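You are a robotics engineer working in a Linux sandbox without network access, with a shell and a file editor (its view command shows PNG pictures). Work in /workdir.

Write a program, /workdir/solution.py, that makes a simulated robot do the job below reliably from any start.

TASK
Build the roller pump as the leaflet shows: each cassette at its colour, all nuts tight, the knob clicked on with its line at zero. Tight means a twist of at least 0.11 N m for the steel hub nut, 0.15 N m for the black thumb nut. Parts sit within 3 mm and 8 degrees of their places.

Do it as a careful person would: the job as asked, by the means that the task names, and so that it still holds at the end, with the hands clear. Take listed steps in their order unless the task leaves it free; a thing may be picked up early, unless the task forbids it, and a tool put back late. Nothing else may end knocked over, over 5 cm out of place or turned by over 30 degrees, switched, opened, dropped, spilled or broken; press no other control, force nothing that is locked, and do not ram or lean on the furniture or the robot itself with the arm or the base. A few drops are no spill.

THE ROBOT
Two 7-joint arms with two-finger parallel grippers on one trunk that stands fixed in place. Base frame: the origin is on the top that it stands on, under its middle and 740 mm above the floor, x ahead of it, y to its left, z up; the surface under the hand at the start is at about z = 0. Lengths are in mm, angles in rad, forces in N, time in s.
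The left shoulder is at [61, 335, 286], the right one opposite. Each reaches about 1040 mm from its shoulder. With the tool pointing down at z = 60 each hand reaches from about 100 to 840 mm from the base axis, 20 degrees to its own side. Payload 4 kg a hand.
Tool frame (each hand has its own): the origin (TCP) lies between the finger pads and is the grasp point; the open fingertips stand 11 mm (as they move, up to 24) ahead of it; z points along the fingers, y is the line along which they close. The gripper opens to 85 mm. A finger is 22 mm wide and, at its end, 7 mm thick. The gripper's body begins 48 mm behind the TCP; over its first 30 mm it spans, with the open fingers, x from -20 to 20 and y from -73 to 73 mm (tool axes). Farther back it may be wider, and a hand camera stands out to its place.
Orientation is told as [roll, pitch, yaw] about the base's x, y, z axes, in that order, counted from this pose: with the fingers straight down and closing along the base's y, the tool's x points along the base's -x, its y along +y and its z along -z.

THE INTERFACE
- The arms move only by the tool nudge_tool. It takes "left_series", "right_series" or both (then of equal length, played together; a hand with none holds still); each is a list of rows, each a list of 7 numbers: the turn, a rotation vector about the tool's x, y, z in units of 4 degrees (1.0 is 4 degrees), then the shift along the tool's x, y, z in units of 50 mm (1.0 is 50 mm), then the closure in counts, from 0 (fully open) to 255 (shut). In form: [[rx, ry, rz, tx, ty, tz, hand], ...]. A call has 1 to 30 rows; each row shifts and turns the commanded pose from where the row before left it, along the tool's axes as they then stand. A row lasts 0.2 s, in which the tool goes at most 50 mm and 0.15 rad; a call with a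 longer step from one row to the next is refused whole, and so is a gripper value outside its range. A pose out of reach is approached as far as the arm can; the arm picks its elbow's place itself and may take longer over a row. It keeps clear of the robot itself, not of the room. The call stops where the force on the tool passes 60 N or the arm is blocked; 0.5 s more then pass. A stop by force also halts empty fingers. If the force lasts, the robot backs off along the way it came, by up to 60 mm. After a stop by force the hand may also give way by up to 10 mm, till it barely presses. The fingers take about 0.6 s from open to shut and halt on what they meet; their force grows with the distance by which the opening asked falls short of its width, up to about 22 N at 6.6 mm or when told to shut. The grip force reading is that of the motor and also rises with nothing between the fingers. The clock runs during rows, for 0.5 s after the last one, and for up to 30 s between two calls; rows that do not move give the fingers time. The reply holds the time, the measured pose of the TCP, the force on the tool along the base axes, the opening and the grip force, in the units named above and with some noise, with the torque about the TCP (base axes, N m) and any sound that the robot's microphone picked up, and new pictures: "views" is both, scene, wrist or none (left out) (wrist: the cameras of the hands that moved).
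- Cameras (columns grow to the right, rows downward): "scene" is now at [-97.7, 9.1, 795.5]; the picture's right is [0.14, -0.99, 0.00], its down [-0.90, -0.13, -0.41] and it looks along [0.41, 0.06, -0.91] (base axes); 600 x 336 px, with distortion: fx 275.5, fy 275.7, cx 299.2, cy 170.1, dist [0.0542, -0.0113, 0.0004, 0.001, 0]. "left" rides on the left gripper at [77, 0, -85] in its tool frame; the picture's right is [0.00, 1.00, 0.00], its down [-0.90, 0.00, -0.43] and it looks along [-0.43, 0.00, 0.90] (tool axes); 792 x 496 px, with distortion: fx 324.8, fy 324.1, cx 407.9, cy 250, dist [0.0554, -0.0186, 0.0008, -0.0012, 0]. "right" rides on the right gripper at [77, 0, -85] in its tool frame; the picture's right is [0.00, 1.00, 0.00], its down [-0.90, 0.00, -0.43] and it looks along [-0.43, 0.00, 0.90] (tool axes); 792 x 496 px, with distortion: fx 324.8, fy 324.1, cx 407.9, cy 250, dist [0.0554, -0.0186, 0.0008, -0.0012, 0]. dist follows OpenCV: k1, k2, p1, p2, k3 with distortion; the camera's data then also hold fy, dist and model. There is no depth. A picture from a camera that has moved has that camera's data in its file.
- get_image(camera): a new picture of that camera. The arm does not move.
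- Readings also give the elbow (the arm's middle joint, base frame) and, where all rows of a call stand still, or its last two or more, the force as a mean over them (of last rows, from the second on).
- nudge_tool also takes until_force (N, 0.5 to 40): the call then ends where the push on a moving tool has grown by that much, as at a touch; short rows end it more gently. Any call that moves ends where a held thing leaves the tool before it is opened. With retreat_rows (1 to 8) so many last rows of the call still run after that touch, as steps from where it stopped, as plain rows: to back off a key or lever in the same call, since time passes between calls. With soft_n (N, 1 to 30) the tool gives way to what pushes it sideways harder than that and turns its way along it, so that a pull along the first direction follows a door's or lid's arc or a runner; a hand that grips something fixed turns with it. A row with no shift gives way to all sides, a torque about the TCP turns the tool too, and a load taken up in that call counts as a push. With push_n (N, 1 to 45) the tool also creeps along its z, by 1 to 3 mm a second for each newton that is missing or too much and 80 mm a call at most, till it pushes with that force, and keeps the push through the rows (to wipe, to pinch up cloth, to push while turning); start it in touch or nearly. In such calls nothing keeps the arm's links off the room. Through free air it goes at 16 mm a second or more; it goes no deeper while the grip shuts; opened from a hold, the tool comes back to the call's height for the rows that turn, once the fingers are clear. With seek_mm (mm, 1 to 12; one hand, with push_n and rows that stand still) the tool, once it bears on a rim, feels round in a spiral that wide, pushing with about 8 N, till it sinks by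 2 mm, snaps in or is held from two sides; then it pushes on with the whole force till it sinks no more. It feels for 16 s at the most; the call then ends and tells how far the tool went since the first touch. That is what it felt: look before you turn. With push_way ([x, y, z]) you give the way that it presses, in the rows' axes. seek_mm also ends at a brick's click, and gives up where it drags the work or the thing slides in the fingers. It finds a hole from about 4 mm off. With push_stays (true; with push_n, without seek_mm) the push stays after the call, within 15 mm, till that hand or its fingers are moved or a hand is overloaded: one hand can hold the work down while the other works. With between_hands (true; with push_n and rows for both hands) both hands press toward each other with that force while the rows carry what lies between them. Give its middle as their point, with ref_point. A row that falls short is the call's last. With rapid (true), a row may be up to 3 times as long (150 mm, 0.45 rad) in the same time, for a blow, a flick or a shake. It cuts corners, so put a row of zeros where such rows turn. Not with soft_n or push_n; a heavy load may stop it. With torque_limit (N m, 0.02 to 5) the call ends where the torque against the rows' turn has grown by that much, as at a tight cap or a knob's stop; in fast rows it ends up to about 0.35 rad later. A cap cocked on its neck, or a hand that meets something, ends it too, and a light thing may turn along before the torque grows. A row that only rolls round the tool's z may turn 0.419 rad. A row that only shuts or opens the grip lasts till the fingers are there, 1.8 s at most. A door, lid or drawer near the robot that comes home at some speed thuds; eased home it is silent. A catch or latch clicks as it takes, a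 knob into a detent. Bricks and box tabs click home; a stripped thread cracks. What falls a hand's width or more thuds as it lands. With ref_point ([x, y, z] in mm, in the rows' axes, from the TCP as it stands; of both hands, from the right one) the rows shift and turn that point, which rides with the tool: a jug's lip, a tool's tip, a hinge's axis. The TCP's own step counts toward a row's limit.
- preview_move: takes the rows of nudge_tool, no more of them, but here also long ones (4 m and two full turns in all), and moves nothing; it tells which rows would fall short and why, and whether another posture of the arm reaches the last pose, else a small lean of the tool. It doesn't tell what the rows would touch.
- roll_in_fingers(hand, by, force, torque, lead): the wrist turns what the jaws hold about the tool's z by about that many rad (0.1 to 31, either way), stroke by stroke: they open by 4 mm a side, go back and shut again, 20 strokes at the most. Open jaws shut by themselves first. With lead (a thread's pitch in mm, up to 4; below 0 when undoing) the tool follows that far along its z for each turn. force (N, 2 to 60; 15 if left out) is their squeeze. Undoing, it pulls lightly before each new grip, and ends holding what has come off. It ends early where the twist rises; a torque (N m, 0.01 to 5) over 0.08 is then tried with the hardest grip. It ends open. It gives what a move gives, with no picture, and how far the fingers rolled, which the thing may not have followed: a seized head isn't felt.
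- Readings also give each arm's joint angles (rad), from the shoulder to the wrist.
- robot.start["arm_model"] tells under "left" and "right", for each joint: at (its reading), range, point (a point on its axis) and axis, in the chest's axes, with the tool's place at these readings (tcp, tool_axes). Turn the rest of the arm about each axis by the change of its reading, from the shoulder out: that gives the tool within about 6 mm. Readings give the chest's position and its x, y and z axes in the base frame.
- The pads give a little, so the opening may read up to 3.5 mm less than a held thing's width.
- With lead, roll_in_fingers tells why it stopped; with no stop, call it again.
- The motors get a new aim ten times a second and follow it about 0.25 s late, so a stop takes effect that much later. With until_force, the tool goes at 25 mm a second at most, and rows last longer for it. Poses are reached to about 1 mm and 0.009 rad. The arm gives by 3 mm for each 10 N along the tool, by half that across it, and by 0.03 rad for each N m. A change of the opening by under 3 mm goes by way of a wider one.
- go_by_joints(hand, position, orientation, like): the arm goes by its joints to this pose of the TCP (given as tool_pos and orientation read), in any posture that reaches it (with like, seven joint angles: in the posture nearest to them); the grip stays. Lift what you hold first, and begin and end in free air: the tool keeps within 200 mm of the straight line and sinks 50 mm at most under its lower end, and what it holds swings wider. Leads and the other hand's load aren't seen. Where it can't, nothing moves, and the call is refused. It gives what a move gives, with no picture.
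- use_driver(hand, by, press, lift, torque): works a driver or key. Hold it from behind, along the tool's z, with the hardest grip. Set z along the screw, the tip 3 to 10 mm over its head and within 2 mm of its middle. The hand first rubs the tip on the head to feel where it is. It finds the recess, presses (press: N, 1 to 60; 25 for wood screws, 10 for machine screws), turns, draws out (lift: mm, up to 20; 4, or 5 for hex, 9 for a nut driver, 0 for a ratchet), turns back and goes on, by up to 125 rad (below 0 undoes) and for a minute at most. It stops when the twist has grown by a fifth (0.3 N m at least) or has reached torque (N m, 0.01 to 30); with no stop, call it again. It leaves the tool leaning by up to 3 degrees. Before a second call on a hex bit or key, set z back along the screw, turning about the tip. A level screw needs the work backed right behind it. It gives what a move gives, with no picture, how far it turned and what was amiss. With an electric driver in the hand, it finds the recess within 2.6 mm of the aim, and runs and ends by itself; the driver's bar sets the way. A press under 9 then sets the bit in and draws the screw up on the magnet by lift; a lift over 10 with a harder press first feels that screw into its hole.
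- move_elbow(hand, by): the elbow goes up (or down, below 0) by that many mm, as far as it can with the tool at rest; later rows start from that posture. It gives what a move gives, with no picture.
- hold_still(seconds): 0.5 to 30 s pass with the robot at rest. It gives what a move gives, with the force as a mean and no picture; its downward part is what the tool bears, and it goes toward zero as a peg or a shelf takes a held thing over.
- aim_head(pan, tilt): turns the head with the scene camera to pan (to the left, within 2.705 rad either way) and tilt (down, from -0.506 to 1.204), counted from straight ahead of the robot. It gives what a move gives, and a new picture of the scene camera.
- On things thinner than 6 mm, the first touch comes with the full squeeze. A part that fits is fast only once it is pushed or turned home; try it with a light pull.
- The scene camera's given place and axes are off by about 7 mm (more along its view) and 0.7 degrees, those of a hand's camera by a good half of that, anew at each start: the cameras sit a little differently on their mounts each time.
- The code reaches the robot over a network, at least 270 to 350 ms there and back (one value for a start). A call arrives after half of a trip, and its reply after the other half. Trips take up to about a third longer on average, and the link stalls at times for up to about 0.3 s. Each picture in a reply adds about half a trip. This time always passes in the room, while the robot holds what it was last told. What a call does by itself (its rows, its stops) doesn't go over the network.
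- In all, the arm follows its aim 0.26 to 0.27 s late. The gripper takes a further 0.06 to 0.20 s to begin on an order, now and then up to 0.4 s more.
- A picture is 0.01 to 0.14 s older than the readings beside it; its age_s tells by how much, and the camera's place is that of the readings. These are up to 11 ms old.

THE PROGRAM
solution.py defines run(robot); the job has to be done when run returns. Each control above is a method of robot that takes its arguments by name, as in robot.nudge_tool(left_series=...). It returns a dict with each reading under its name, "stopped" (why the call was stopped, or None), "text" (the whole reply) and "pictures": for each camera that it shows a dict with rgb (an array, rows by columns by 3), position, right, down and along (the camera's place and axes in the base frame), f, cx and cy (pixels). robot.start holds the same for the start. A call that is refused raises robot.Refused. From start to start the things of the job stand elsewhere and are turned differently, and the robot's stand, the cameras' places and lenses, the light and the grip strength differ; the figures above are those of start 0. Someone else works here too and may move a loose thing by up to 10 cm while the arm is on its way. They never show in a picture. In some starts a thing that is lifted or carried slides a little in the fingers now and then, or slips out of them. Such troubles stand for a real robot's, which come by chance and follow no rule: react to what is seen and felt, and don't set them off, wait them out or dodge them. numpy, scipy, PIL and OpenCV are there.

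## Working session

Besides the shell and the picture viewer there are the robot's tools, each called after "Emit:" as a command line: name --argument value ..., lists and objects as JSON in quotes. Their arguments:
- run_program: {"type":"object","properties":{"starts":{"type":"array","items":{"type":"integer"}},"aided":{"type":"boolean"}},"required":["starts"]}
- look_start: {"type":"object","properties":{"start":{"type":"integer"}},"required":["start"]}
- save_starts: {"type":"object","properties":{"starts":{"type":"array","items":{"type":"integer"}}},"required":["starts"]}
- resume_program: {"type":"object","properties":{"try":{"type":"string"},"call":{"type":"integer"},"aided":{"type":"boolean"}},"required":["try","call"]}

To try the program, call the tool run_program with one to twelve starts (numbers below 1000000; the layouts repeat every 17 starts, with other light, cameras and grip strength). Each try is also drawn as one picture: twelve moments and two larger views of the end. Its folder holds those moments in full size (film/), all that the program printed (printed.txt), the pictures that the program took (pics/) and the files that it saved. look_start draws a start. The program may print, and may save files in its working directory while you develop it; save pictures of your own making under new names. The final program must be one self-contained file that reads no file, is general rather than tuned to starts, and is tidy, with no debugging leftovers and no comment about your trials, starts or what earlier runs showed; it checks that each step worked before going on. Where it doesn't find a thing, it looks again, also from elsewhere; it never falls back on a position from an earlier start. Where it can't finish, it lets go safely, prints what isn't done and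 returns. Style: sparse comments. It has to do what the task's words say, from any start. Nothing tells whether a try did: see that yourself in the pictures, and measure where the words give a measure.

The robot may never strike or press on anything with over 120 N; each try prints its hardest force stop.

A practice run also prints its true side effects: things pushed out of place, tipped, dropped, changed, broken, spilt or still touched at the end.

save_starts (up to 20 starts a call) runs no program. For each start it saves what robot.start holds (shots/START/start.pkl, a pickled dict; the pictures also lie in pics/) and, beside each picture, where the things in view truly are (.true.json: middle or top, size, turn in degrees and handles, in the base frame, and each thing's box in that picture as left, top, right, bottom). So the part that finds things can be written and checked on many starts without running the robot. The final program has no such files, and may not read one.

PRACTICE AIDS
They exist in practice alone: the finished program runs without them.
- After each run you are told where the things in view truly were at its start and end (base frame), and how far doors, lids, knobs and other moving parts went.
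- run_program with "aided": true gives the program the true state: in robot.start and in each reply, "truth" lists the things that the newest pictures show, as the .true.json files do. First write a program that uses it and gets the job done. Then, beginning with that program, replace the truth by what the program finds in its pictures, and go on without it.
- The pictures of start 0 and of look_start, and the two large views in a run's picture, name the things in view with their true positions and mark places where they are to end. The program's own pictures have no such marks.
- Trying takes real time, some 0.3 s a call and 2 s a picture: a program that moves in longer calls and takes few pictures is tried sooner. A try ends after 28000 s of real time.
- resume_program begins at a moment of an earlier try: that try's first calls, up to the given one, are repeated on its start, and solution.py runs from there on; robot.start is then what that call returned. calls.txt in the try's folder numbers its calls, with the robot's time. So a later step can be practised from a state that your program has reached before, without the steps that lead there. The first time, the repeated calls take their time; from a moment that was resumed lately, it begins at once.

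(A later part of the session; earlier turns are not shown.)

```bash
cd /workdir/dev && cat p0*.py p1*.py
```

```text
"""Builds the roller pump in the order of its leaflet."""
from functools import cached_property
from itertools import chain, islice, product

import cv2
import numpy as np
from scipy.spatial.transform import Rotation

TAU = 2 * np.pi
UP = np.array([0.0, 0.0, 1.0])
FLIP = np.diag([-1.0, 1.0, -1.0])
UPPER_ARM, FOREARM, WRIST = 421.0, 314.5, 310.0
CAM_AT = np.array([77.0, 0.0, -85.0])
CAM_TILT = np.radians(25.5)
CAM_AXES = np.array([[0, 1, 0], [-np.cos(CAM_TILT), 0, -np.sin(CAM_TILT)],
                     [-np.sin(CAM_TILT), 0, np.cos(CAM_TILT)]]).T


# ---------------------------------------------------------------- geometry

def norm(v):
    return float(np.linalg.norm(v))


def turn(vector):
    return Rotation.from_rotvec(vector).as_matrix()


def turn_of(matrix):
    return Rotation.from_matrix(matrix).as_rotvec()


def about_z(angle):
    c, s = np.cos(angle), np.sin(angle)
    return np.array([[c, -s, 0], [s, c, 0], [0, 0, 1.0]])


def wrap(angle, period=TAU):
    return (angle + period / 2) % period - period / 2


def attitude(yaw, lean=(0.0, 0.0)):
    """Tool axes: fingers down, turned by yaw, then leant about a level axis."""
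    return turn([lean[0], lean[1], 0]) @ about_z(yaw) @ FLIP


def yaw_and_lean(axes):
    pivot = np.cross(-UP, axes[:, 2])
    lean = pivot * np.arctan2(norm(pivot), -axes[2, 2]) / max(norm(pivot), 1e-9)
    level = turn(-lean) @ axes @ FLIP
    return np.arctan2(level[1, 0], level[0, 0]), lean[:2]


def tip_reach(width):
    """How far the fingertips stand ahead of the TCP at this opening."""
    return 11.2 + 0.925 * (np.sqrt(57.15 ** 2 - (width / 2 - 4.9) ** 2) - 43.0)


class Pose:
    def __init__(self, pos, axes=None):
        self.pos = np.array(pos, float)
        self.axes = np.eye(3) if axes is None else axes

    @classmethod
    def level(cls, x, y, z, yaw):
        return cls([x, y, z], about_z(yaw))

    @property
    def yaw(self):
        return np.arctan2(self.axes[1, 0], self.axes[0, 0])

    def __mul__(self, other):
        return Pose(self.out(other.pos), self.axes @ other.axes)

    def inverse(self):
        return Pose(-self.axes.T @ self.pos, self.axes.T)

    def out(self, points):
        return np.asarray(points, float) @ self.axes.T + self.pos

    def into(self, points):
        return (np.asarray(points, float) - self.pos) @ self.axes

    def raised(self, by):
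        return Pose(self.pos + by * UP, self.axes)

    def backed(self, by):
        return Pose(self.out([0, 0, -by]), self.axes)


# ---------------------------------------------------------------- pictures

def tool_pose(reply, hand):
    angles = reply[hand + '_orientation']
    return Pose(reply[hand + '_tool_pos'], Rotation.from_euler('xyz', angles).as_matrix() @ FLIP)


def camera_mount(error):
    return Pose(CAM_AT + error[:3], CAM_AXES @ turn(error[3:]))


class Camera:
    """A hand camera: its pose in the tool frame, and the bias of its reported axes."""

    def __init__(self):
        self.mount = camera_mount(np.zeros(6))
        self.biases, self.bias = [], np.eye(3)


class View:
    def __init__(self, reply, hand, camera):
        pic = reply['pictures'][hand]
        self.camera, self.width = camera, reply[hand + '_width']
        self.rgb = pic['rgb'].astype(np.float32)
        self.lens = np.array([[pic['f'], 0, pic['cx']], [0, pic['fy'], pic['cy']], [0, 0, 1.0]])
        self.dist = np.array(pic['dist'], float)
        self.read = tool_pose(reply, hand)
        told = np.array([pic['right'], pic['down'], pic['along']]).T
        self.told = Rotation.from_matrix(told @ CAM_AXES.T).as_matrix()
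        if len(camera.biases) < 8:
            camera.biases.append(turn_of(self.read.axes @ self.told.T))
            camera.bias = turn(np.mean(camera.biases, 0))
        self.clear = self.beside_gripper()

    @property
    def tool(self):
        # The camera's reported axes are finer than the tool's orientation reading.
        return Pose(self.read.pos, self.camera.bias @ self.told)

    @property
    def eye(self):
        return self.tool * self.camera.mount

    def pixels(self, q):
        depth = np.maximum(q[..., 2], 1e-3)
        x, y = np.clip(q[..., 0] / depth, -1.6, 1.6), np.clip(q[..., 1] / depth, -1.2, 1.2)
        k1, k2, p1, p2, k3 = self.dist
        r2 = x * x + y * y
        k = 1 + r2 * (k1 + r2 * (k2 + r2 * k3))
        u = x * k + 2 * p1 * x * y + p2 * (r2 + 2 * x * x)
        v = y * k + p1 * (r2 + 2 * y * y) + 2 * p2 * x * y
        return np.stack([u, v], -1) * self.lens.diagonal()[:2] + self.lens[:2, 2]

    def project(self, points):
        return self.pixels(self.eye.into(points))

    def on_level(self, uv, z):
        flat = cv2.undistortPoints(np.array(uv, float).reshape(-1, 1, 2), self.lens, self.dist)[:, 0]
        eye = self.eye
        rays = np.c_[flat, np.ones(len(flat))] @ eye.axes.T
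        return eye.pos + rays * ((z - eye.pos[2]) / np.minimum(rays[:, 2], -1e-3))[:, None]

    def sample(self, uv, image=None):
        image = self.rgb if image is None else image
        grid = np.atleast_3d(uv.reshape(-1, 1, 2) if uv.ndim < 3 else uv).astype(np.float32)
        found = cv2.remap(image, grid, None, cv2.INTER_LINEAR) if grid.size else np.zeros(0)
        return found.reshape(uv.shape[:-1] + image.shape[2:])

    def cover(self, mask, uv):
        hull = cv2.convexHull(np.round(uv).astype(np.int32))
        cv2.fillConvexPoly(mask, hull, 0)

    def beside_gripper(self):
        """1 where the picture shows the room, 0 on the gripper and at the border."""
        mask = np.zeros(self.rgb.shape[:2], np.float32)
        mask[2:-2, 2:-2] = 1
        mount = self.camera.mount
        for box in gripper_boxes(self.width)[:9]:
            self.cover(mask, self.pixels(mount.into(box[:3] + CORNERS * box[3:6])))
        return mask

    def shows(self, points, screens):
        inside = self.sample(self.project(points), self.clear) > 0.99
        inside[inside] = ~hidden(self.eye.pos, points[inside], screens)
        return inside

    @cached_property
    def tint(self):
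        """Log lightness, red over green and blue over green, against the table round about."""
        r, g, b = cv2.split(np.log(cv2.GaussianBlur(self.rgb, (0, 0), 0.8) + 10))
        tint = cv2.merge([(r + g + b) / 3, r - g, b - g])
        small, clear = tint[::4, ::4], self.clear[::4, ::4] > 0
        bluish = small[..., 2] - small[..., 1]
        low, high = np.percentile(bluish[clear], [70, 90])
        table = np.median(small[clear & (bluish >= low) & (bluish <= high)], 0)
        ground = table
        for spread in ([0.6, 0.03, 0.03], [0.15, 0.02, 0.02]):
            weight = (clear * likeness(small, ground, spread))[..., None].astype(np.float32)
            total, count = (np.atleast_3d(cv2.GaussianBlur(a, (0, 0), 10)) for a in (weight * small, weight))
            ground = (total + 0.01 * table) / (count + 0.01)
        return tint - cv2.resize(ground, tint.shape[1::-1])

    @cached_property
    def ridges(self):
        """The edges' direction as a vector of twice the angle, of length 1 where they are sharp."""
        image = np.log(cv2.GaussianBlur(self.rgb, (0, 0), 0.6) + 25)
        dx, dy = (cv2.Sobel(image, cv2.CV_32F, *order, scale=1 / 8) for order in ((1, 0), (0, 1)))
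        xx, yy, xy = ((a * b).mean(2) for a, b in ((dx, dx), (dy, dy), (dx, dy)))
        return cv2.GaussianBlur(cv2.merge([xx - yy, 2 * xy]) / (xx + yy + 0.03 ** 2)[..., None], (0, 0), 0.7)


def likeness(tint, colour, spread):
    return np.exp(-0.5 * (((tint - colour) / spread) ** 2).sum(-1))


CORNERS = np.array([[x, y, z] for x in (-1, 1) for y in (-1, 1) for z in (-1, 1)], float)


def gripper_boxes(width):
    """Middle, half size and padding, in the tool frame, of pads, links, body, wrist and camera."""
    h, tip = width / 2, tip_reach(width)
    fingers = [[0, h + 3.5, tip - 19, 11, 3.8, 19, 0], [0, h + 9, tip - 33, 8, 6, 17, 0],
               [0, h + 15, tip - 48, 19, 14, 12, 1], [0, 0.4 * h + 33, tip - 68, 19, 0.1 * h + 20, 17, 1]]
    rest = [[0, 0, -95, 30, 42, 30, 2], [0, 0, -225, 0, 0, 85, 49], [0, 0, -WRIST, 0, 0, 0, 66],
            [70, 0, -100, 30, 24, 26, 5]]
    return np.array([np.multiply(f, [1, s, 1, 1, 1, 1, 1]) for f in fingers for s in (-1, 1)] + rest)


def clearance(tool, width, points, load=0.0):
    """Least gap between the hand, with a load of that radius, and the points.

    The table counts too, but its height is known so well that a smaller gap will do.
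    """
    boxes = gripper_boxes(width)
    if load:
        boxes = np.vstack([boxes, [0, 0, 20, 0.7 * load, 0.7 * load, 14, 0.3 * load]])
    lows = tool.out(boxes[:, :3])[:, 2] - boxes[:, 3:6] @ np.abs(tool.axes[2]) - boxes[:, 6]
    near = tool.into(points[points[:, 2] > lows.min() - (25 if load else 0.3)])
    near = near[(np.abs(near - [0, 0, -160]) < [140, 110, 250]).all(1)]
    gaps = np.linalg.norm(np.maximum(np.abs(near[:, None] - boxes[:, :3]) - boxes[:, 3:6], 0), axis=2) - boxes[:, 6]
    return min(gaps.min(initial=40.0), 12 * lows[:4].min(), 3 * lows[4:12].min())


def hidden(eye, points, boxes):
    """Which points lie in or behind one of the boxes, each a pose and a half size."""
    behind = np.zeros(len(points), bool)
    for pose, half in boxes:
        start = pose.into(eye)
        rays = pose.into(points) - start + 1e-9
        one, two = (-np.array(half) - start) / rays, (half - start) / rays
        enter, leave = np.minimum(one, two).max(1), np.maximum(one, two).min(1)
        behind |= (enter < leave) & (leave > 0) & (enter < 1)
    return behind


# An outline is a table with a row for each sample of an edge: point, outward normal,
# tangent, and the change of colour expected along the normal (zero for any).
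ANY = np.zeros(3)
LIGHTER = np.ones(3) / np.sqrt(3)


def edge_rows(points, normals, tangents, change):
    return np.hstack([points, *(np.broadcast_to(v, points.shape) for v in (normals, tangents, change))])


def circle(x, y, z, radius, change=ANY, span=(0, TAU), gap=1.5):
    count = max(12, int(radius * (span[1] - span[0]) / gap))
    a = span[0] + (np.arange(count) + 0.5) / count * (span[1] - span[0])
    out = np.c_[np.cos(a), np.sin(a), 0 * a]
    return edge_rows([x, y, z] + radius * out, out, np.cross(UP, out), change)


def line(a, b, change=ANY, gap=1.5):
    """The outward side is on the right, seen from above."""
    a, b = np.array(a, float), np.array(b, float)
    along = (b - a) / norm(b - a)
    t = np.linspace(1.2, norm(b - a) - 1.2, max(2, int(norm(b - a) / gap)))
    return edge_rows(a + t[:, None] * along, np.cross(along, UP), along, change)


def rectangle(x, y, z, half_x, half_y, change=ANY, gap=1.5):
    c = [(x + i * half_x, y + j * half_y, z) for i, j in ((-1, -1), (1, -1), (1, 1), (-1, 1))]
    return np.vstack([line(c[k], c[(k + 1) % 4], change, gap) for k in range(4)])


def flanks(x, y, low, high, radius, eye, change=ANY, gap=1.5):
    """The two sides of an upright cylinder as they show from eye."""
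    to_eye = np.array([eye[0] - x, eye[1] - y, 0])
    away = max(norm(to_eye), radius + 0.1)
    z = np.arange(low, high, gap)[:, None] * UP
    sides = [about_z(s * np.arccos(radius / away)) @ to_eye / away for s in (-1, 1)]
    return np.vstack([edge_rows([x, y, 0] + radius * out + z, out, UP, change) for out in sides])


def edge_pixels(view, pose, outline):
    """Pixels and pixel normals of an outline whose pose is given in the camera's frame."""
    q = pose.out(outline[:, :3])
    uv = view.pixels(q)
    along = view.pixels(q + 0.2 * outline[:, 6:9] @ pose.axes.T) - uv
    out = view.pixels(q + 0.2 * outline[:, 3:6] @ pose.axes.T) - uv
    normal = along[:, ::-1] * [1, -1] / np.maximum(np.linalg.norm(along, axis=1, keepdims=True), 1e-9)
    return uv, normal * np.where((normal * out).sum(1, keepdims=True) < 0, -1, 1)


def edge_strength(view, uv, normal, change, offsets):
    """Relative step of colour across each edge sample, at these offsets in pixels."""
    along = normal[:, ::-1] * [1, -1]
    spots = uv[:, None] + normal[:, None] * offsets[None, :, None]
    inner, outer = (sum(view.sample(spots + (s * normal + t * along)[:, None]) for t in (-0.7, 0.7)) / 2
                    for s in (-0.9, 0.9))
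    step = (outer - inner) / ((outer + inner).mean(-1, keepdims=True) / 2 + 25)
    signed = np.maximum((step * change[:, None]).sum(-1), 0)
    return np.where(change.any(1)[:, None], signed, np.linalg.norm(step, axis=-1))


def find_edges(view, uv, normal, change, reach):
    """Offset in pixels to the best edge near each sample, and its weight."""
    offsets = np.arange(-reach - 0.5, reach + 0.75, 0.5)
    strength = cv2.GaussianBlur(edge_strength(view, uv, normal, change, offsets), (5, 1), 1.0)
    left, mid, right = strength[:, :-2], strength[:, 1:-1], strength[:, 2:]
    peaks = np.where((mid >= left) & (mid > right), mid, 0)
    best = (peaks * np.exp(-0.5 * (offsets[1:-1] / reach) ** 2)).argmax(1)
    l, m, r, height = (a[np.arange(len(uv)), best] for a in (left, mid, right, peaks))
    offset = offsets[best + 1] + 0.25 * np.clip((r - l) / np.maximum(2 * m - l - r, 1e-6), -1, 1)
    return offset, np.clip((height - 0.02) / 0.10, 0, 1)


def fit_outline(views, outline_from, pose_in, start, spread, reaches, first=None):
    """Fits parameters so that an outline lies on the edges in the views.

    pose_in(x, view) is the outline's pose in the camera's frame; spread says how far
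    each parameter is likely to be from its start, and first is a better guess if there
    is one. Returns them and the share of the outline in view that lies on an edge.
    """
    start, spread = np.array(start, float), np.array(spread, float)
    x, share = start.copy() if first is None else first, 0.0
    for reach in reaches:
        rows, misses, weights = [], [], []
        for view in views:
            pose = pose_in(x, view)
            outline = outline_from(pose.inverse().pos)
            outline = outline[view.sample(view.pixels(pose.out(outline[:, :3])), view.clear) > 0.99]
            if len(outline) < 4:
                continue
            uv, normal = edge_pixels(view, pose, outline)
            offset, weight = find_edges(view, uv, normal, outline[:, 9:], reach)
            moved = [view.pixels(pose_in(x + d, view).out(outline[:, :3])) for d in np.diag(spread * 1e-3)]
            rows.append(np.stack([((m - uv) * normal).sum(1) * 1e3 for m in moved], 1))
            misses.append(offset)
            weights.append(weight)
        if not rows:
            return x, 0.0
        jac, miss, weight = np.vstack(rows), np.concatenate(misses), np.concatenate(weights)
        step = np.zeros(len(x))
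        for scale in np.geomspace(reach, max(0.35, reach / 6), 6):
            w = weight / (1 + ((miss - jac @ step) / scale) ** 2) ** 2
            step = np.linalg.solve(jac.T @ (jac * w[:, None]) + np.eye(len(x)),
                                   jac.T @ (w * miss) - (x - start) / spread)
        x = x + step * spread
        share = float(np.mean((np.abs(miss - jac @ step) < 0.9) * np.minimum(1, 2 * weight)))
    return x, share
```

```bash
cd /workdir/dev && cat p2*.py
```

```text
# ---------------------------------------------------------------- parts
# A part's origin is the middle of its underside; a cassette's lies under its stud hole.
# The drive's origin is on its deck at the centre shaft, with x toward the dial's zero.

DECK = 60.2
STUD_Y = 54.0
POST_TOP = 48.6
KNOB_AT = (-66.0, -48.0)
MARKS = [(x, y) for x in (-36.37, 32.63) for y in (61.6, -61.6)]
PINS = 21.2 * np.array([(1, 0), (0, 1), (-1, 0), (0, -1)])
CASSETTE_PLAN = [(-28.5, -26), (12, -26), (12, 26), (-28.5, 26)]


def steps(low, high, gap):
    return np.linspace(low, high, int(np.ceil((high - low) / gap)) + 1)


def column(x, y, radius, low, high, gap=6.0):
    rings = [(z, radius) for z in steps(low, high, gap)] + [(high, r) for r in np.arange(radius - gap, 0, -gap)]
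    return np.vstack([circle(x, y, z, r, gap=gap)[:, :3] for z, r in rings])


def block(xs, ys, zs, gap=6.0):
    grid = np.stack(np.meshgrid(*(steps(*span, gap) for span in (xs, ys, zs)), indexing='ij'), -1)
    shell = np.ones(grid.shape[:3], bool)
    shell[1:-1, 1:-1, 1:-1] = False
    return grid[shell]


def facing(outline, eye):
    return outline[((eye - outline[:, :3]) * outline[:, 3:6]).sum(1) > 0]


def rotor_outline(eye):
    pins = [flanks(x, y, 11, 29, 2.42, eye, gap=1.0) for x, y in PINS]
    return np.vstack([circle(0, 0, 8, 28.05, gap=2.5), circle(0, 0, 27.5, 7.5, gap=0.8),
                      circle(0, 0, 27.5, 4.3, LIGHTER, gap=0.7), *pins])


def roller_outline(eye):
    return np.vstack([circle(0, 0, 17.8, 7.4, gap=0.6), circle(0, 0, 17.2, 2.8, LIGHTER, gap=0.8),
                      flanks(0, 0, 8, 16, 7.4, eye)])


def filled_rotor_outline(eye, filled):
    """The rotor on its shaft, with rollers on some of its pins."""
    edges = [circle(0, 0, 27.5, 7.5, gap=1.2)]
    for (x, y), roller in zip(PINS, filled):
        edges.append(flanks(x, y, 27.5 if roller else 11, 29.5, 2.42, eye, gap=0.7))
        if roller:
            edges.append(circle(x, y, 26.6, 7.4, gap=1.0))
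    return np.vstack(edges)


def plate_outline(eye):
    holes = [circle(x, y, 4.0, 2.9, gap=0.7) for x, y in PINS]
    return np.vstack([circle(0, 0, 4, 28.05), circle(0, 0, 13.8, 11.05), circle(0, 0, 13.9, 4.35, gap=1.0), *holes])


def nut_outline(eye):
    return np.vstack([circle(0, 0, 13.7, 11.95, gap=0.8), circle(0, 0, 14, 3.2, LIGHTER, gap=0.6)])


def knob_outline(eye):
    return np.vstack([circle(0, 0, 17.7, 12, gap=0.9), rectangle(6.5, 0, 18, 5.2, 1.0, -LIGHTER, gap=0.5)])


def cassette_outline(eye):
    top, foot = (np.vstack([line((*a, z), (*b, z)) for a, b in zip(CASSETTE_PLAN, CASSETTE_PLAN[1:])]) for z in (36, 0))
    return np.vstack([top, facing(foot, eye), circle(-54, 0, 36, 35.5, span=(-0.72, 0.72)),
                      circle(0, 0, 36, 3.7, LIGHTER, gap=0.6)])


def guard_outline(eye):
    """Of a clear sheet, the edges that bound it in the picture."""
    def rim(z):
        holes = [circle(x, 0, z, r) * [1, 1, 1, -1, -1, -1, 1, 1, 1, 1, 1, 1] for x, r in
                 ((0, 15), (-STUD_Y, 4), (STUD_Y, 4))]
        return np.vstack([rectangle(0, 0, z, 68, 25), *holes])
    top, foot = rim(6), rim(0)
    near = ((eye - top[:, :3]) * top[:, 3:6]).sum(1) > 0
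    return np.vstack([top[~near], foot[near]])


def turned_solid(cylinders, *marks):
    """The outline, from any side, of upright cylinders (x, y, radius, low, high) with marks on their ends."""
    rims = np.vstack([*marks, *(circle(x, y, z, r, gap=0.5 + r / 20) for x, y, r, *ends in cylinders for z in ends)])

    def outline(eye):
        edges = np.vstack([rims, *(flanks(x, y, low + 0.5, high, r, eye, gap=1.0) for x, y, r, low, high in cylinders)])
        rays, shown = edges[:, :3] - eye + 1e-9, np.ones(len(edges), bool)
        for x, y, radius, low, high in cylinders:
            ends = np.sort(([low + 0.2, high - 0.2] - eye[2]) / rays[:, 2:], axis=1)
            nearest = -rays[:, :2] @ (eye[:2] - [x, y]) / (rays[:, :2] ** 2).sum(1)
            t = np.clip(nearest, ends[:, 0], np.minimum(ends[:, 1], 1))
            shown &= (ends[:, 0] > 1) | (np.linalg.norm(eye[:2] - [x, y] + t[:, None] * rays[:, :2], axis=1) > radius - 0.2)
        return edges[shown]
    return outline


def bores(radius, *heights, places=((0, 0),)):
    return np.vstack([circle(x, y, z, radius, gap=0.65) for x, y in places for z in heights])


CASSETTE_EDGES = np.vstack([*(line((*a, z), (*b, z)) for a, b in zip(CASSETTE_PLAN, CASSETTE_PLAN[1:]) for z in (0, 36)),
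                            *(circle(-54, 0, z, 35.5, span=(-0.72, 0.72)) for z in (0, 36)),
                            *(edge_rows(np.linspace((*c, 1), (*c, 35), 24), [*np.sign(c), 0], UP, ANY) for c in CASSETTE_PLAN),
                            bores(3.7, 0, 36), bores(3, 0, places=((0, -16), (0, 16)))])


def cassette_solid(eye):
    boxes = [(Pose([-3.3, 0, 18]), [15, 25.7, 17.7]), *((Pose([-22, y, 18]), [5, 2, 17.7]) for y in (-23.7, 23.7))]
    return CASSETTE_EDGES[~hidden(eye, CASSETTE_EDGES[:, :3], boxes)]


MARK_OUTLINE = np.vstack([rectangle(x, y, 0, 3.6, 10.7, [1, 0, 0] if y > 0 else [0, 0, 1], 1.0) for x, y in MARKS])


# Tint against the table; its spread; height, radius and added half length of the face that shows it;
# the least match of the outline that counts as the part.
LOOKS = {'blue cassette': ([-0.45, -0.3, 0.44], [0.35, 0.2, 0.17], (30, 24, 0), 0.52),
         'orange cassette': ([-0.4, 0.58, -0.6], [0.35, 0.18, 0.24], (30, 24, 0), 0.52),
         'plate': ([-1.0, 1.1, -0.2], [0.45, 0.35, 0.15], (4, 25, 0), 0.45),
         'guard': ([-0.36, -0.025, 0.0], [0.18, 0.035, 0.03], (6, 25, 45), 0.45),
         'rotor': ([-0.1, 0.055, -0.05], [0.4, 0.035, 0.035], (8, 25, 0), 0.27),
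         'knob': ([-0.67, -0.26, -0.27], [0.25, 0.1, 0.1], (18, 11, 0), 0.42),
         'thumb nut': ([-0.9, 0.04, -0.03], [0.25, 0.07, 0.07], (14, 11, 0), 0.48),
         'roller': ([0.2, 0.065, -0.07], [0.18, 0.04, 0.04], (16, 6.5, 0), 0.42),
         'hub nut': ([0.0, 0.06, -0.06], [0.4, 0.035, 0.035], (14, 11, 0), 0.36)}


ENDS, ACROSS, AROUND = (0, np.pi), (np.pi / 2, -np.pi / 2), np.radians(np.arange(0, 360, 15))
NOTHING = np.zeros((0, 3))


class Grip:
    """Jaws across width at x, their tips this high over the part's underside, at these turns."""

    def __init__(self, width, tips, turns=AROUND, x=0.0):
        self.width, self.tips, self.turns, self.x = width, tips, turns, x

    def tool(self, turned, lean=0.0):
        """The tool's pose in the part's frame."""
        axes = attitude(turned) @ turn([0, lean, 0])
        height = self.tips + 7 * np.cos(lean) + 11 * abs(np.sin(lean))
        return Pose([self.x, 0, height], axes).backed(tip_reach(self.width) - 7)


class Shape:
    """What a part looks like and takes up as it rests on a level surface.

    outline serves to place it, solid to tell how it lies; period is the turn after
    which it looks the same, 0 for a round one.
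    """

    def __init__(self, upright, outline, solid, body, period):
        self.upright, self.outline, self.solid, self.body, self.period = upright, outline, solid, body, period
        self.height = body[:, 2].max()
        self.radius = np.linalg.norm(body[:, :2], axis=1).max()
        self.top = outline(1e4 * UP)[::6, :3]

    def landing(self, turned):
        """Its pose on the table once it has been turned back about its y by that much."""
        axes = turn([0, -turned, 0])
        return Pose(-(self.body @ axes[2]).min() * UP, axes)


class Kind(Shape):
    """A part that stands upright; waist is the width and the span of height at which it is widest."""

    def __init__(self, name, outline, solid, body, period, grips, waist, tipped, rest=0.0):
        super().__init__(self, outline, solid, body, period)
        self.name, self.grips, self.waist, self.rest = name, grips, waist, rest
        self.colour, self.spread, (self.face_z, self.face_radius, self.face_length), self.sure = LOOKS[name]
        self.face = circle(0, 0, self.face_z, (0.8 if self.face_length else 0.55) * self.face_radius)[:, :3]
        self.lies = [self, *(Lie(self, *way) for way in tipped)]


class Lie(Shape):
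    """A part that has tipped over about y; rightings are the turns back after which it comes to rest better."""
    sure = 0.22

    def __init__(self, kind, tilt, spin, rightings):
        axes = turn([0, np.radians(tilt), 0]) @ about_z(np.radians(spin))
        middle = axes @ (kind.body.min(0) + kind.body.max(0)) / 2
        inner = Pose([-middle[0], -middle[1], -(kind.body @ axes[2]).min()], axes)

        def solid(eye):
            edges = kind.solid(inner.into(eye))
            return np.hstack([inner.out(edges[:, :3]), edges[:, 3:6] @ axes.T, edges[:, 6:9] @ axes.T, edges[:, 9:]])

        super().__init__(kind, solid, solid, inner.out(kind.body), TAU)
        self.name, self.face, self.rightings = kind.name, inner.out(kind.face), np.radians(rightings)
        self.width, low, high = kind.waist
        self.waist = inner.out(steps(low, high, 1)[:, None] * UP)
        x, _, z = self.waist.mean(0)
        self.grips = [Grip(self.width, max(1.5, z - 9), ACROSS if spin == 90 else ENDS, x)]
        if tilt == 90:
            self.grips.append(Grip(kind.height, max(1.5, self.height / 2 - 9), ACROSS))
        self.grips = [grip for grip in self.grips if self.spares(grip.tool(grip.turns[0]), grip.width)]
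        self.yaws = [0.0]
        if tilt == 180 and kind.solid is not cassette_solid:
            self.period, self.yaws = kind.period % TAU, AROUND

    def spares(self, tool, width):
        """Whether the hand can close at this pose with only its pads on the part."""
        return all(clearance(tool.backed(back), width + 6, self.body) > 0.5 for back in (0, 15, 30))

    @cached_property
    def righting_grasps(self):
        """Ways to take it and put it down turned, as (worth, the tool in its frame, the turn)."""
        ways = []
        for turned, lean in product(ENDS, np.radians(range(-72, 73, 9))):
            tools = [Grip(self.width, tips, x=x).tool(turned, lean)
                     for tips in np.arange(1.5, self.height, 3) for x in self.waist[:, 0].mean() + np.arange(-20, 21, 2)]
            held = [(np.abs(tool.into(self.waist) - [0, 0, tip_reach(self.width) - 12]) < 11.5)[:, ::2].all(1) for tool in tools]
            options = [(min(12, pad.sum()) - 0.2 * abs(tool.into(self.waist[pad])[:, 0].mean()) - 2 * rank, tool, by)
                       for tool, pad in zip(tools, held) if pad.sum() > min(4, len(pad) - 2)
                       for rank, by in enumerate(self.rightings)]
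            for worth, tool, by in sorted(options, key=lambda option: -option[0]):
                if (all(clearance(pose, self.width, NOTHING) > 10 for pose in (self.landing(by) * tool, tool))
                        and self.spares(tool, self.width)):
                    ways.append((worth, tool, by))
                    break
        return ways


NUT_SOLID = turned_solid([(0, 0, 7, 0, 5), (0, 0, 12.1, 5, 14)], bores(3.3, 0, 14))
NUT_BODY = np.vstack([column(0, 0, 7, 0, 5), column(0, 0, 12.3, 5, 14)])
NUT_LIES = [(42, 0, (42, 32)), (90, 0, (90, 80, 70)), (180, 0, (90, 84, 78))]
CASSETTE_BODY = np.vstack([block((-28.5, 12), (-26, 26), (0, 36)), block((-39, -28), (26, 46), (14, 22)),
                           block((-39, -28), (-46, -26), (14, 22))])
HUB_NUT, THUMB_NUT = (Kind(name, nut_outline, NUT_SOLID, NUT_BODY, 0, [Grip(24, 3)], (24, 5, 14), NUT_LIES)
                      for name in ('hub nut', 'thumb nut'))
BLUE, ORANGE = (Kind(colour + ' cassette', cassette_outline, cassette_solid, CASSETTE_BODY, TAU,
                     [Grip(52, 14, ENDS, -3), Grip(32, 23, ACROSS, -4)], (52, 0, 36),
                     [(90, 0, (90, 80, 70)), (180, 0, (90, 80, 70))]) for colour in ('blue', 'orange'))
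ROTOR = Kind('rotor', rotor_outline,
             turned_solid([(0, 0, 28, 0, 8), (0, 0, 7.5, 8, 27.5), *((x, y, 2.42, 8, 31) for x, y in PINS)],
                          bores(4.3, 27.5), rectangle(0, 0, 0, 4.3, 4.3, gap=0.7)),
             np.vstack([column(0, 0, 28, 0, 8), column(0, 0, 7.5, 8, 27.5), *(column(x, y, 2.5, 8, 32) for x, y in PINS)]),
             TAU / 4, [Grip(56, 1.5, np.radians([a + d for a in (45, 135, 225, 315) for d in (-15, 0, 15)]))],
             (56, 0, 8), [(101, 0, (101, 85, 70)), (115, 45, (100, 85, 70)), (180, 0, (100, 85, 70))])
ROLLER = Kind('roller', roller_outline, turned_solid([(0, 0, 7.4, 0, 18)], bores(3.2, 0, 18)),
              column(0, 0, 7.4, 0, 18), 0, [Grip(14.7, 5)], (14.7, 0, 18), [(90, 0, (90, 80, 70))])
PLATE = Kind('plate', plate_outline,
             turned_solid([(0, 0, 28, 0, 4), (0, 0, 11, 4, 14)], bores(4.3, 0, 14), bores(2.9, 0, 4, places=PINS)),
             np.vstack([column(0, 0, 28, 0, 4), column(0, 0, 11, 4, 14)]),
             TAU / 4, [Grip(22, 6.8)], (56, 0, 4), [(180, 0, (116, 110, 105))])
KNOB = Kind('knob', knob_outline, turned_solid([(0, 0, 12.9, 0, 17.5)], bores(3.5, 0)), column(0, 0, 13, 0, 18),
            TAU, [Grip(26, 4)], (26, 0, 17), [(90, 0, (90, 77, 65)), (180, 0, (90, 80, 70))])
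GUARD = Kind('guard', guard_outline, guard_outline, block((-68, 68), (-25, 25), (0, 6)), np.pi,
             [Grip(50, -2, ENDS), Grip(50, 1.3, ENDS)], (50, 0, 6), [(11, 0, ()), (18, 90, ())], rest=13)
KINDS = [BLUE, ORANGE, PLATE, GUARD, ROTOR, KNOB, THUMB_NUT, ROLLER, HUB_NUT]

DRIVE_BODY = np.vstack([block((-92, 58), (-80, 80), (-DECK, 0), 8), column(0, 0, 4, 0, POST_TOP),
                        column(0, STUD_Y, 3, 0, POST_TOP), column(0, -STUD_Y, 3, 0, POST_TOP),
                        column(*KNOB_AT, 3, 0, 14)])
REST_BODY = block((-42, 42), (-22, 22), (0, 13))
TRUNK_BODY = np.vstack([column(0, 0, 52, 0, 45, 10), block((-100, 82), (-26, 26), (85, 124), 10),
                        block((-80, 15), (-24, 24), (45, 700), 16)])


def leaflet_body():
    """A board that leans back on a prop; the origin is the middle of its foot."""
    body = block((-3, 196), (-216, 216), (0, 268), 12)
    body[:, 0] += (1 - body[:, 0] / 196) * body[:, 2] * np.tan(np.pi / 6)
    return body


LEAFLET_BODY = leaflet_body()
UNSEEN_BODY = block((100, 700), (-600, 600), (265, 265), 30)


class Part:
    def __init__(self, kind, pose):
        self.kind, self.pose = kind, pose


class Seat:
    """Where a part goes on the drive, and how far over that it first meets its post."""

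    def __init__(self, kind, x, y, z, yaw, entry, torque=None):
        self.kind, self.pose, self.entry, self.torque = kind, Pose.level(x, y, z, yaw), entry, torque
        self.filled = False


def leaflet_steps():
    return [[Seat(ROTOR, 0, 0, 0.6, 0, POST_TOP - 0.6)],
            [Seat(ROLLER, x, y, 9.4, 0, 23.4) for x, y in PINS],
            [Seat(PLATE, 0, 0, 28.2, 0, POST_TOP - 28.2)],
            [Seat(HUB_NUT, 0, 0, 42.2, 0, POST_TOP - 42.2, torque=0.17)],
            [Seat(BLUE, 0, STUD_Y, 0, np.pi / 2, POST_TOP), Seat(ORANGE, 0, -STUD_Y, 0, -np.pi / 2, POST_TOP)],
            [Seat(GUARD, 0, 0, 36, np.pi / 2, 19)],
            [Seat(THUMB_NUT, 0, y, 42, 0, POST_TOP - 42, torque=0.22) for y in (STUD_Y, -STUD_Y)],
            [Seat(KNOB, *KNOB_AT, 1, 0, 13)]]
```

```bash
cd /workdir/dev && cat p3*.py p4*.py
```

```text
# ---------------------------------------------------------------- arms

class Trouble(Exception):
    """A step did not work."""


class Arm:
    def __init__(self, robot, name):
        self.robot, self.name = robot, name
        self.side = 1 if name == 'left' else -1
        start = robot.start
        self.shoulder = np.add(start['chest position'], [*start['arm_model'][name]['point'][0][:2], 0])
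        self.camera = Camera()
        self.closure, self.load, self.heard = 0, None, ''
        self.note(start)
        self.parking = self.at(0, 470, 400, 150)
        self.column = np.vstack([column(*self.shoulder[:2], 47, 0, 210, 10), column(*self.shoulder[:2], 62, 220, 345, 14)])
        joints = [self.shoulder, self.shoulder + [105, 0, 408], self.parking.backed(WRIST).pos, self.parking.pos]
        spine = np.vstack([np.linspace(a, b, 16) for a, b in zip(joints, joints[1:])])
        self.parked_links = (spine[:, None] + 36 * CORNERS).reshape(-1, 3)

    def note(self, reply):
        self.reply = reply
        self.pose = tool_pose(reply, self.name)
        self.width = reply[self.name + '_width']
        self.force = np.array(reply.get(self.name + '_mean force', reply[self.name + '_force']))
        self.joints = reply[self.name + '_joint angles']
        self.heard += f" {reply.get('heard') or ''}".rstrip()
        return reply

    def azimuth(self, pose):
        x, y, _ = pose.backed(WRIST).pos - self.shoulder
        return np.arctan2(y, x)

    def twist(self, pose):
        """The wrist's roll at a pose: pi is the middle of its range, 0 and two pi its ends."""
        return (self.azimuth(pose) - yaw_and_lean(pose.axes)[0]) % TAU

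    def spare_reach(self, pose):
        distance = norm(pose.backed(WRIST).pos - self.shoulder)
        return min(distance - 250, 718 - distance)

    def at(self, azimuth, radius, z, twist):
        """An upright pose round the arm's own base; angles in degrees."""
        x, y, _ = self.shoulder + about_z(np.radians(azimuth)) @ [radius, 0, 0]
        return Pose([x, y, z], attitude(np.radians(azimuth - twist)))

    def track(self, stops, step=45.0, start=None):
        """Poses a row apart along straight legs, with the wrist kept off its ends."""
        here = start or self.pose
        twist = self.twist(here)
        if start is None:
            felt = np.pi + self.side * self.joints[6]
            twist = felt + wrap(twist - felt)
        poses = []
        for stop in stops:
            goal = self.twist(stop)
            if norm(turn_of(here.axes.T @ stop.axes)) < 0.2 and norm(stop.pos - here.pos) < 150:
                goal = twist + wrap(goal - twist)
            leans = [yaw_and_lean(p.axes)[1] for p in (here, stop)]

            def between(t):
                pose = Pose(here.pos + t * (stop.pos - here.pos), attitude(0, leans[0] + t * (leans[1] - leans[0])))
                return Pose(pose.pos, pose.axes @ about_z(twist + t * (goal - twist) - self.azimuth(pose)))

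            count = max(1, int(np.ceil(norm(stop.pos - here.pos) / step)))
            while True:
                leg = [between(t) for t in np.linspace(0, 1, count + 1)]
                worst = max(norm(turn_of(a.axes.T @ b.axes)) for a, b in zip(leg, leg[1:]))
                if worst <= 0.145 * max(1.0, step / 45) or count > 150:
                    break
                count = int(count * worst / (0.14 * max(1.0, step / 45))) + 1
            poses += leg[1:]
            here, twist = stop, goal
        return poses

    def rows(self, poses):
        return [[*(turn_of(a.axes.T @ b.axes) / np.radians(4)).tolist(), *(a.into(b.pos) / 50).tolist(), self.closure]
                for a, b in zip([self.pose] + poses, poses)]

    def still(self, count=1):
        return [[0.0] * 6 + [self.closure]] * count

    def play(self, rows, **options):
        for first in range(0, len(rows), 30):
            reply = self.note(self.robot.nudge_tool(**{self.name + '_series': rows[first:first + 30]}, **options))
            if reply['stopped']:
                break
        return reply['stopped']

    def can_follow(self, stops):
        rows = self.rows(self.track(stops, step=120))
        try:
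            answer = self.robot.preview_move(**{self.name + '_series': rows[:30]})
        except self.robot.Refused:
            return False
        return 'fall short' not in answer['text']

    def move(self, *stops, step=45.0):
        stopped = self.play(self.rows(self.track(stops, step)))
        if stopped:
            raise Trouble(f'the {self.name} hand was stopped: {stopped}')
        if norm(self.pose.pos - stops[-1].pos) > 12:
            raise Trouble(f'the {self.name} hand fell short of its aim')

    def feel(self, goal, force, step=4.0):
        """Goes toward goal and tells whether it touched something."""
        return bool(self.play(self.rows(self.track([goal], step)), until_force=force))

    def settle(self, goal, within=0.5, tries=4):
        for _ in range(tries):
            miss = self.pose.into(goal.pos)
            if norm(miss * [1, 1, 0.4]) < within and norm(turn_of(self.pose.axes.T @ goal.axes)) < 0.008:
                break
            self.move(goal)

    def aim_jaws(self, width):
        self.closure = float(np.clip(round((85 - width) * 3), 0, 255))

    def jaws(self, width):
        self.aim_jaws(width)
        self.play(self.still())

    def lift_elbow(self):
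        """Brings an elbow that has swung out back over the line from shoulder to wrist."""
        offset = np.subtract(self.reply[self.name + '_elbow'], self.shoulder)
        if abs((about_z(-self.azimuth(self.pose)) @ offset)[1]) > 110:
            self.note(self.robot.move_elbow(hand=self.name, by=100))

    def look(self):
        self.play(self.still(), views='wrist')
        return View(self.reply, self.name, self.camera)



# ---------------------------------------------------------------- finding things

WORK_AREA = (310, -70), (390, 630)


def fit_level(views, outline, pose, screens=(), spread=3.0, reaches=(5, 3, 2, 1.5)):
    """Shifts and turns a level pose until the outline lies on the edges; also gives the share that does."""
    def moved(x):
        return Pose(pose.pos + [x[0], x[1], 0], about_z(x[2]) @ pose.axes)

    def unscreened(eye):
        edges = outline(eye)
        return edges[~hidden(pose.out(eye), pose.out(edges[:, :3]), screens)]

    x, share = fit_outline(views, unscreened, lambda x, view: view.eye.inverse() * moved(x),
                           np.zeros(3), [spread, spread, spread / 30], reaches)
    return moved(x), share


def fit_held(view, kind, held, spread, reaches=(5, 3, 2, 1.5, 1.5)):
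    """The same for a pose in the tool frame: shifts, a swing between the pads, a turn about its own axis."""
    def moved(x):
        return Pose(held.pos + x[:3], turn([0, x[3], 0]) @ held.axes @ about_z(x[4]))
    x, share = fit_outline([view], kind.outline, lambda x, view: view.camera.mount.inverse() * moved(x),
                           np.zeros(5), spread, reaches)
    return moved(x), share


class Load:
    """A part between the fingers, and its pose in the tool frame."""
    FREE = [3, 1, 3, 0.1, 0.05]

    def __init__(self, part, view):
        self.kind, self.width = part.kind, view.width
        self.pose = fit_held(view, self.kind, view.tool.inverse() * part.pose, [1.5, 1.5, 0.1, 0.002, 0.05])[0]
        self.shown, share = fit_held(view, self.kind, self.pose, self.FREE)
        dbg('held', self.pose.pos, self.shown.pos - self.pose.pos, share)  #D

    def follow(self, view):
        """Takes account of a slide in the fingers; tells whether there was one."""
        now, share = fit_held(view, self.kind, self.shown, self.FREE)
        if share < 0.9:
            swings = [Pose(self.shown.pos + [0, 0, z], turn([0, swing, 0]) @ self.shown.axes)
                      for z in range(-6, 13, 3) for swing in np.radians(range(-24, 25, 6))]
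            shifts = np.arange(-12, 12.1, 0.5)[:, None] * view.tool.axes[:, 0]
            guess = match([view], self.kind.outline, [view.tool * pose for pose in swings], (), shifts)[1]
            other, better = fit_held(view, self.kind, view.tool.inverse() * guess, self.FREE)
            if better > share + 0.08:
                now, share = other, better
        slide = now * self.shown.inverse()
        dbg('in hand', now.pos - self.shown.pos, np.degrees(turn_of(slide.axes)), share)  #D
        if share < 0.45:
            raise Trouble(f'the {self.kind.name} does not show well in the fingers')
        if norm(now.pos - self.shown.pos) < 0.75 and norm(turn_of(slide.axes)) < 0.03:
            return False
        self.pose, self.shown = slide * self.pose, now
        return True


def level_grid(middle, half, cell):
    xs, ys = (m + cell * np.arange(-np.ceil(h / cell), np.ceil(h / cell) + 1) for m, h in zip(middle, half))
    return np.stack(np.meshgrid(xs, ys, [0.0], indexing='ij'), -1)[:, :, 0]


class Chart:
    """A patch of the table as a grid, and how well each view sees its cells."""
    CELL = 2.5

    def __init__(self, views, screens, middle, half):
        self.views, self.screens = views, screens
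        self.grid = level_grid(middle, half, self.CELL)
        coarse = self.grid[::2, ::2] + 10 * UP
        self.weights = []
        for view in views:
            away = np.linalg.norm(coarse - view.eye.pos, axis=-1)
            shown = view.shows(coarse, screens) & (away < 720)
            weight = (shown * np.minimum(1, (380 / away) ** 3)).astype(np.float32)
            self.weights.append(cv2.resize(weight, self.grid.shape[1::-1]))
        self.seen = sum(self.weights)

    def tints(self, z):
        for view, weight in zip(self.views, self.weights):
            if weight.any():
                yield view.sample(view.project(self.grid + z * UP), view.tint), weight

    def spots(self, kind):
        """The places that have most of a part's colour, the best first."""
        like = 0 * self.seen
        for tint, weight in self.tints(kind.face_z + kind.rest):
            like += weight * likeness(tint, kind.colour, kind.spread) / (self.seen + 0.03)
        radius, score = kind.face_radius, 0 * self.seen
        half = 1.5 * radius + 9 + kind.face_length
        for yaw in np.arange(0, np.pi, 0.15) if kind.face_length else [0]:
            x, y, _ = np.moveaxis(level_grid((0, 0), (half, half), self.CELL) @ about_z(yaw), -1, 0)
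            away = np.hypot(np.maximum(np.abs(x) - kind.face_length, 0), y)
            face, around = away <= radius, (away > radius + 3) & (away <= 1.5 * radius + 9)
            score = np.maximum(score, cv2.filter2D(like, -1, face / face.sum() - 0.8 * around / around.sum()))
        while score.max() > 0.08:
            spot = self.grid[np.unravel_index(score.argmax(), score.shape)]
            yield spot
            score[np.linalg.norm(self.grid - spot, axis=-1) < 1.2 * radius + 5] = 0


def match(views, outline, poses, screens=(), shifts=np.zeros((1, 3))):
    """How well an outline lies on edges at the best of these poses and shifts, and that pose."""
    best = -1.0, None
    for pose in poses:
        total, count = np.zeros(len(shifts)), 8
        for view in views:
            edges = outline(pose.into(view.eye.pos))[::2]
            edges = edges[view.shows(pose.out(edges[:, :3]), screens)]
            if len(edges):
                uv, normal = edge_pixels(view, view.eye.inverse() * pose, edges)
                middle = pose.out(edges[:, :3].mean(0))
                ridges = view.sample(uv + (view.project(middle + shifts) - view.project(middle))[:, None], view.ridges)
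                nx, ny = normal.T
                total += ridges[..., 0] @ (nx * nx - ny * ny) + ridges[..., 1] @ (2 * nx * ny)
                count += len(edges)
        if total.max() / count > best[0]:
            best = total.max() / count, Pose(pose.pos + shifts[total.argmax()], pose.axes)
    return best


def locate(views, kind, guess, screens, reach):
    """A part's pose near a guess, how well its edges match, and how well its colour does."""
    screens = [box for box in screens if any(hidden(v.eye.pos, guess.pos + CORNERS * (kind.radius + reach), [box]).any()
                                             for v in views)]
    pixel = min(norm(view.eye.pos - guess.pos) for view in views) / views[0].lens[0, 0]
    turns = wrap(np.arange(0, kind.period or 0.01, np.radians(7.5 if pixel > 1 else 5)), kind.period or TAU)
    poses = [Pose(guess.pos, about_z(t) @ guess.axes) for t in turns]
    pose = match(views, kind.outline, poses, screens, level_grid((0, 0), (reach, reach), 1.3 * pixel).reshape(-1, 3))[1]
    pose = fit_level(views, kind.outline, pose, screens, reaches=(3, 2, 1.5))[0]
    face = pose.out(kind.face)
    tints = [view.sample(view.project(face), view.tint)[view.shows(face, screens)] for view in views]
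    colours = [likeness(np.median(t, 0), kind.colour, kind.spread) for t in tints if len(t) > 4]
    return pose, match(views, kind.outline, [pose], screens)[0], max(colours, default=0.0)


def search(chart, kind, count):
    """Poses of the parts of a kind that show at the best spots of their colour."""
    for spot in islice(chart.spots(kind), count):
        guess = Pose(spot + kind.rest * UP)
        worth = [view.shows(guess.out(kind.top), chart.screens).mean() ** 2 / norm(view.eye.pos - spot)
                 for view in chart.views]
        views = [chart.views[i] for i in np.argsort(worth)[::-1][:3] if worth[i] > 0.4 * max(worth)]
        if views:
            pose, edges, colour = locate(views, kind, guess, chart.screens, 0.6 * kind.face_radius)
            dbg('  spot', kind.name, pose.pos, np.degrees(pose.yaw), edges, colour)  #D
            if edges > kind.sure and colour > 0.3:
                yield pose


def deck_marks(view, kind):
    """Middles of the patches of a cassette's colour that have the size of the drive's marks."""
    mask = (likeness(view.tint, kind.colour, 1.5 * np.array(kind.spread)) * view.clear > 0.25).astype(np.uint8)
    found = []
    for contour in cv2.findContours(mask, cv2.RETR_EXTERNAL, cv2.CHAIN_APPROX_NONE)[0]:
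        middle, sides, _ = cv2.minAreaRect(view.on_level(contour, DECK)[:, :2].astype(np.float32))
        if 3 < min(sides) < 12 and 14 < max(sides) < 27:
            found.append(middle)
    return np.reshape(found, (-1, 2))


def find_drive(views):
    """The drive's rough pose from three or four of its marks in one view, or None."""
    best = 2.4, None
    for view in views:
        blue, orange = deck_marks(view, BLUE), deck_marks(view, ORANGE)
        for b, o, x in ((b, o, x) for b in blue for o in orange for x, _ in MARKS[::2]):
            pose = Pose.level(*(b + o) / 2, DECK, np.arctan2(o[0] - b[0], b[1] - o[1])) * Pose([-x, 0, 0])
            misses = [np.linalg.norm((blue if m[1] > 0 else orange) - pose.out([*m, 0])[:2], axis=1).min() for m in MARKS]
            score = np.exp(-(np.array(misses) / 7) ** 2).sum()
            best = max(best, (score, pose), key=lambda option: option[0])
    return best[1]


def find_leaflet(chart):
    """The leaflet's pose from the patch of table that its foot takes, or None."""
    free = 0 * chart.seen
    for tint, weight in chart.tints(0):
        table = likeness(tint, 0, [0.5, 0.04, 0.04]).astype(np.float32)
        free = np.maximum(free, cv2.blur(table, (3, 3)) * (weight > 0.1))
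    free = ((free - 0.45) * (chart.seen > 0.1)).astype(np.float32)[::2, ::2]
    cells = level_grid((0, 0), (270, 270), 2 * chart.CELL)
    best = 0.3, None
    for yaw in np.radians(np.arange(-60, 61, 1.5)):
        x, y, _ = np.moveaxis(np.abs(cells @ about_z(yaw) - [30, 0, 0]), -1, 0)
        ahead = (cells @ about_z(yaw))[..., 0] < 30
        inside, around = (x < 30) & (y < 210), (x < np.where(ahead, 55, 30)) & (y < 250)
        ends = around & (y >= 210)
        front = around & ~inside & ~ends
        kernel = 0.6 * front / front.sum() + 0.4 * ends / ends.sum() - inside / inside.sum()
        score = cv2.filter2D(free, -1, kernel.astype(np.float32), borderType=cv2.BORDER_CONSTANT)
        i, j = np.unravel_index(score.argmax(), score.shape)
        best = max(best, (score[i, j], Pose(chart.grid[2 * i, 2 * j], about_z(yaw))), key=lambda option: option[0])
    dbg('leaflet score', best[0])  #D
    return best[1]
```

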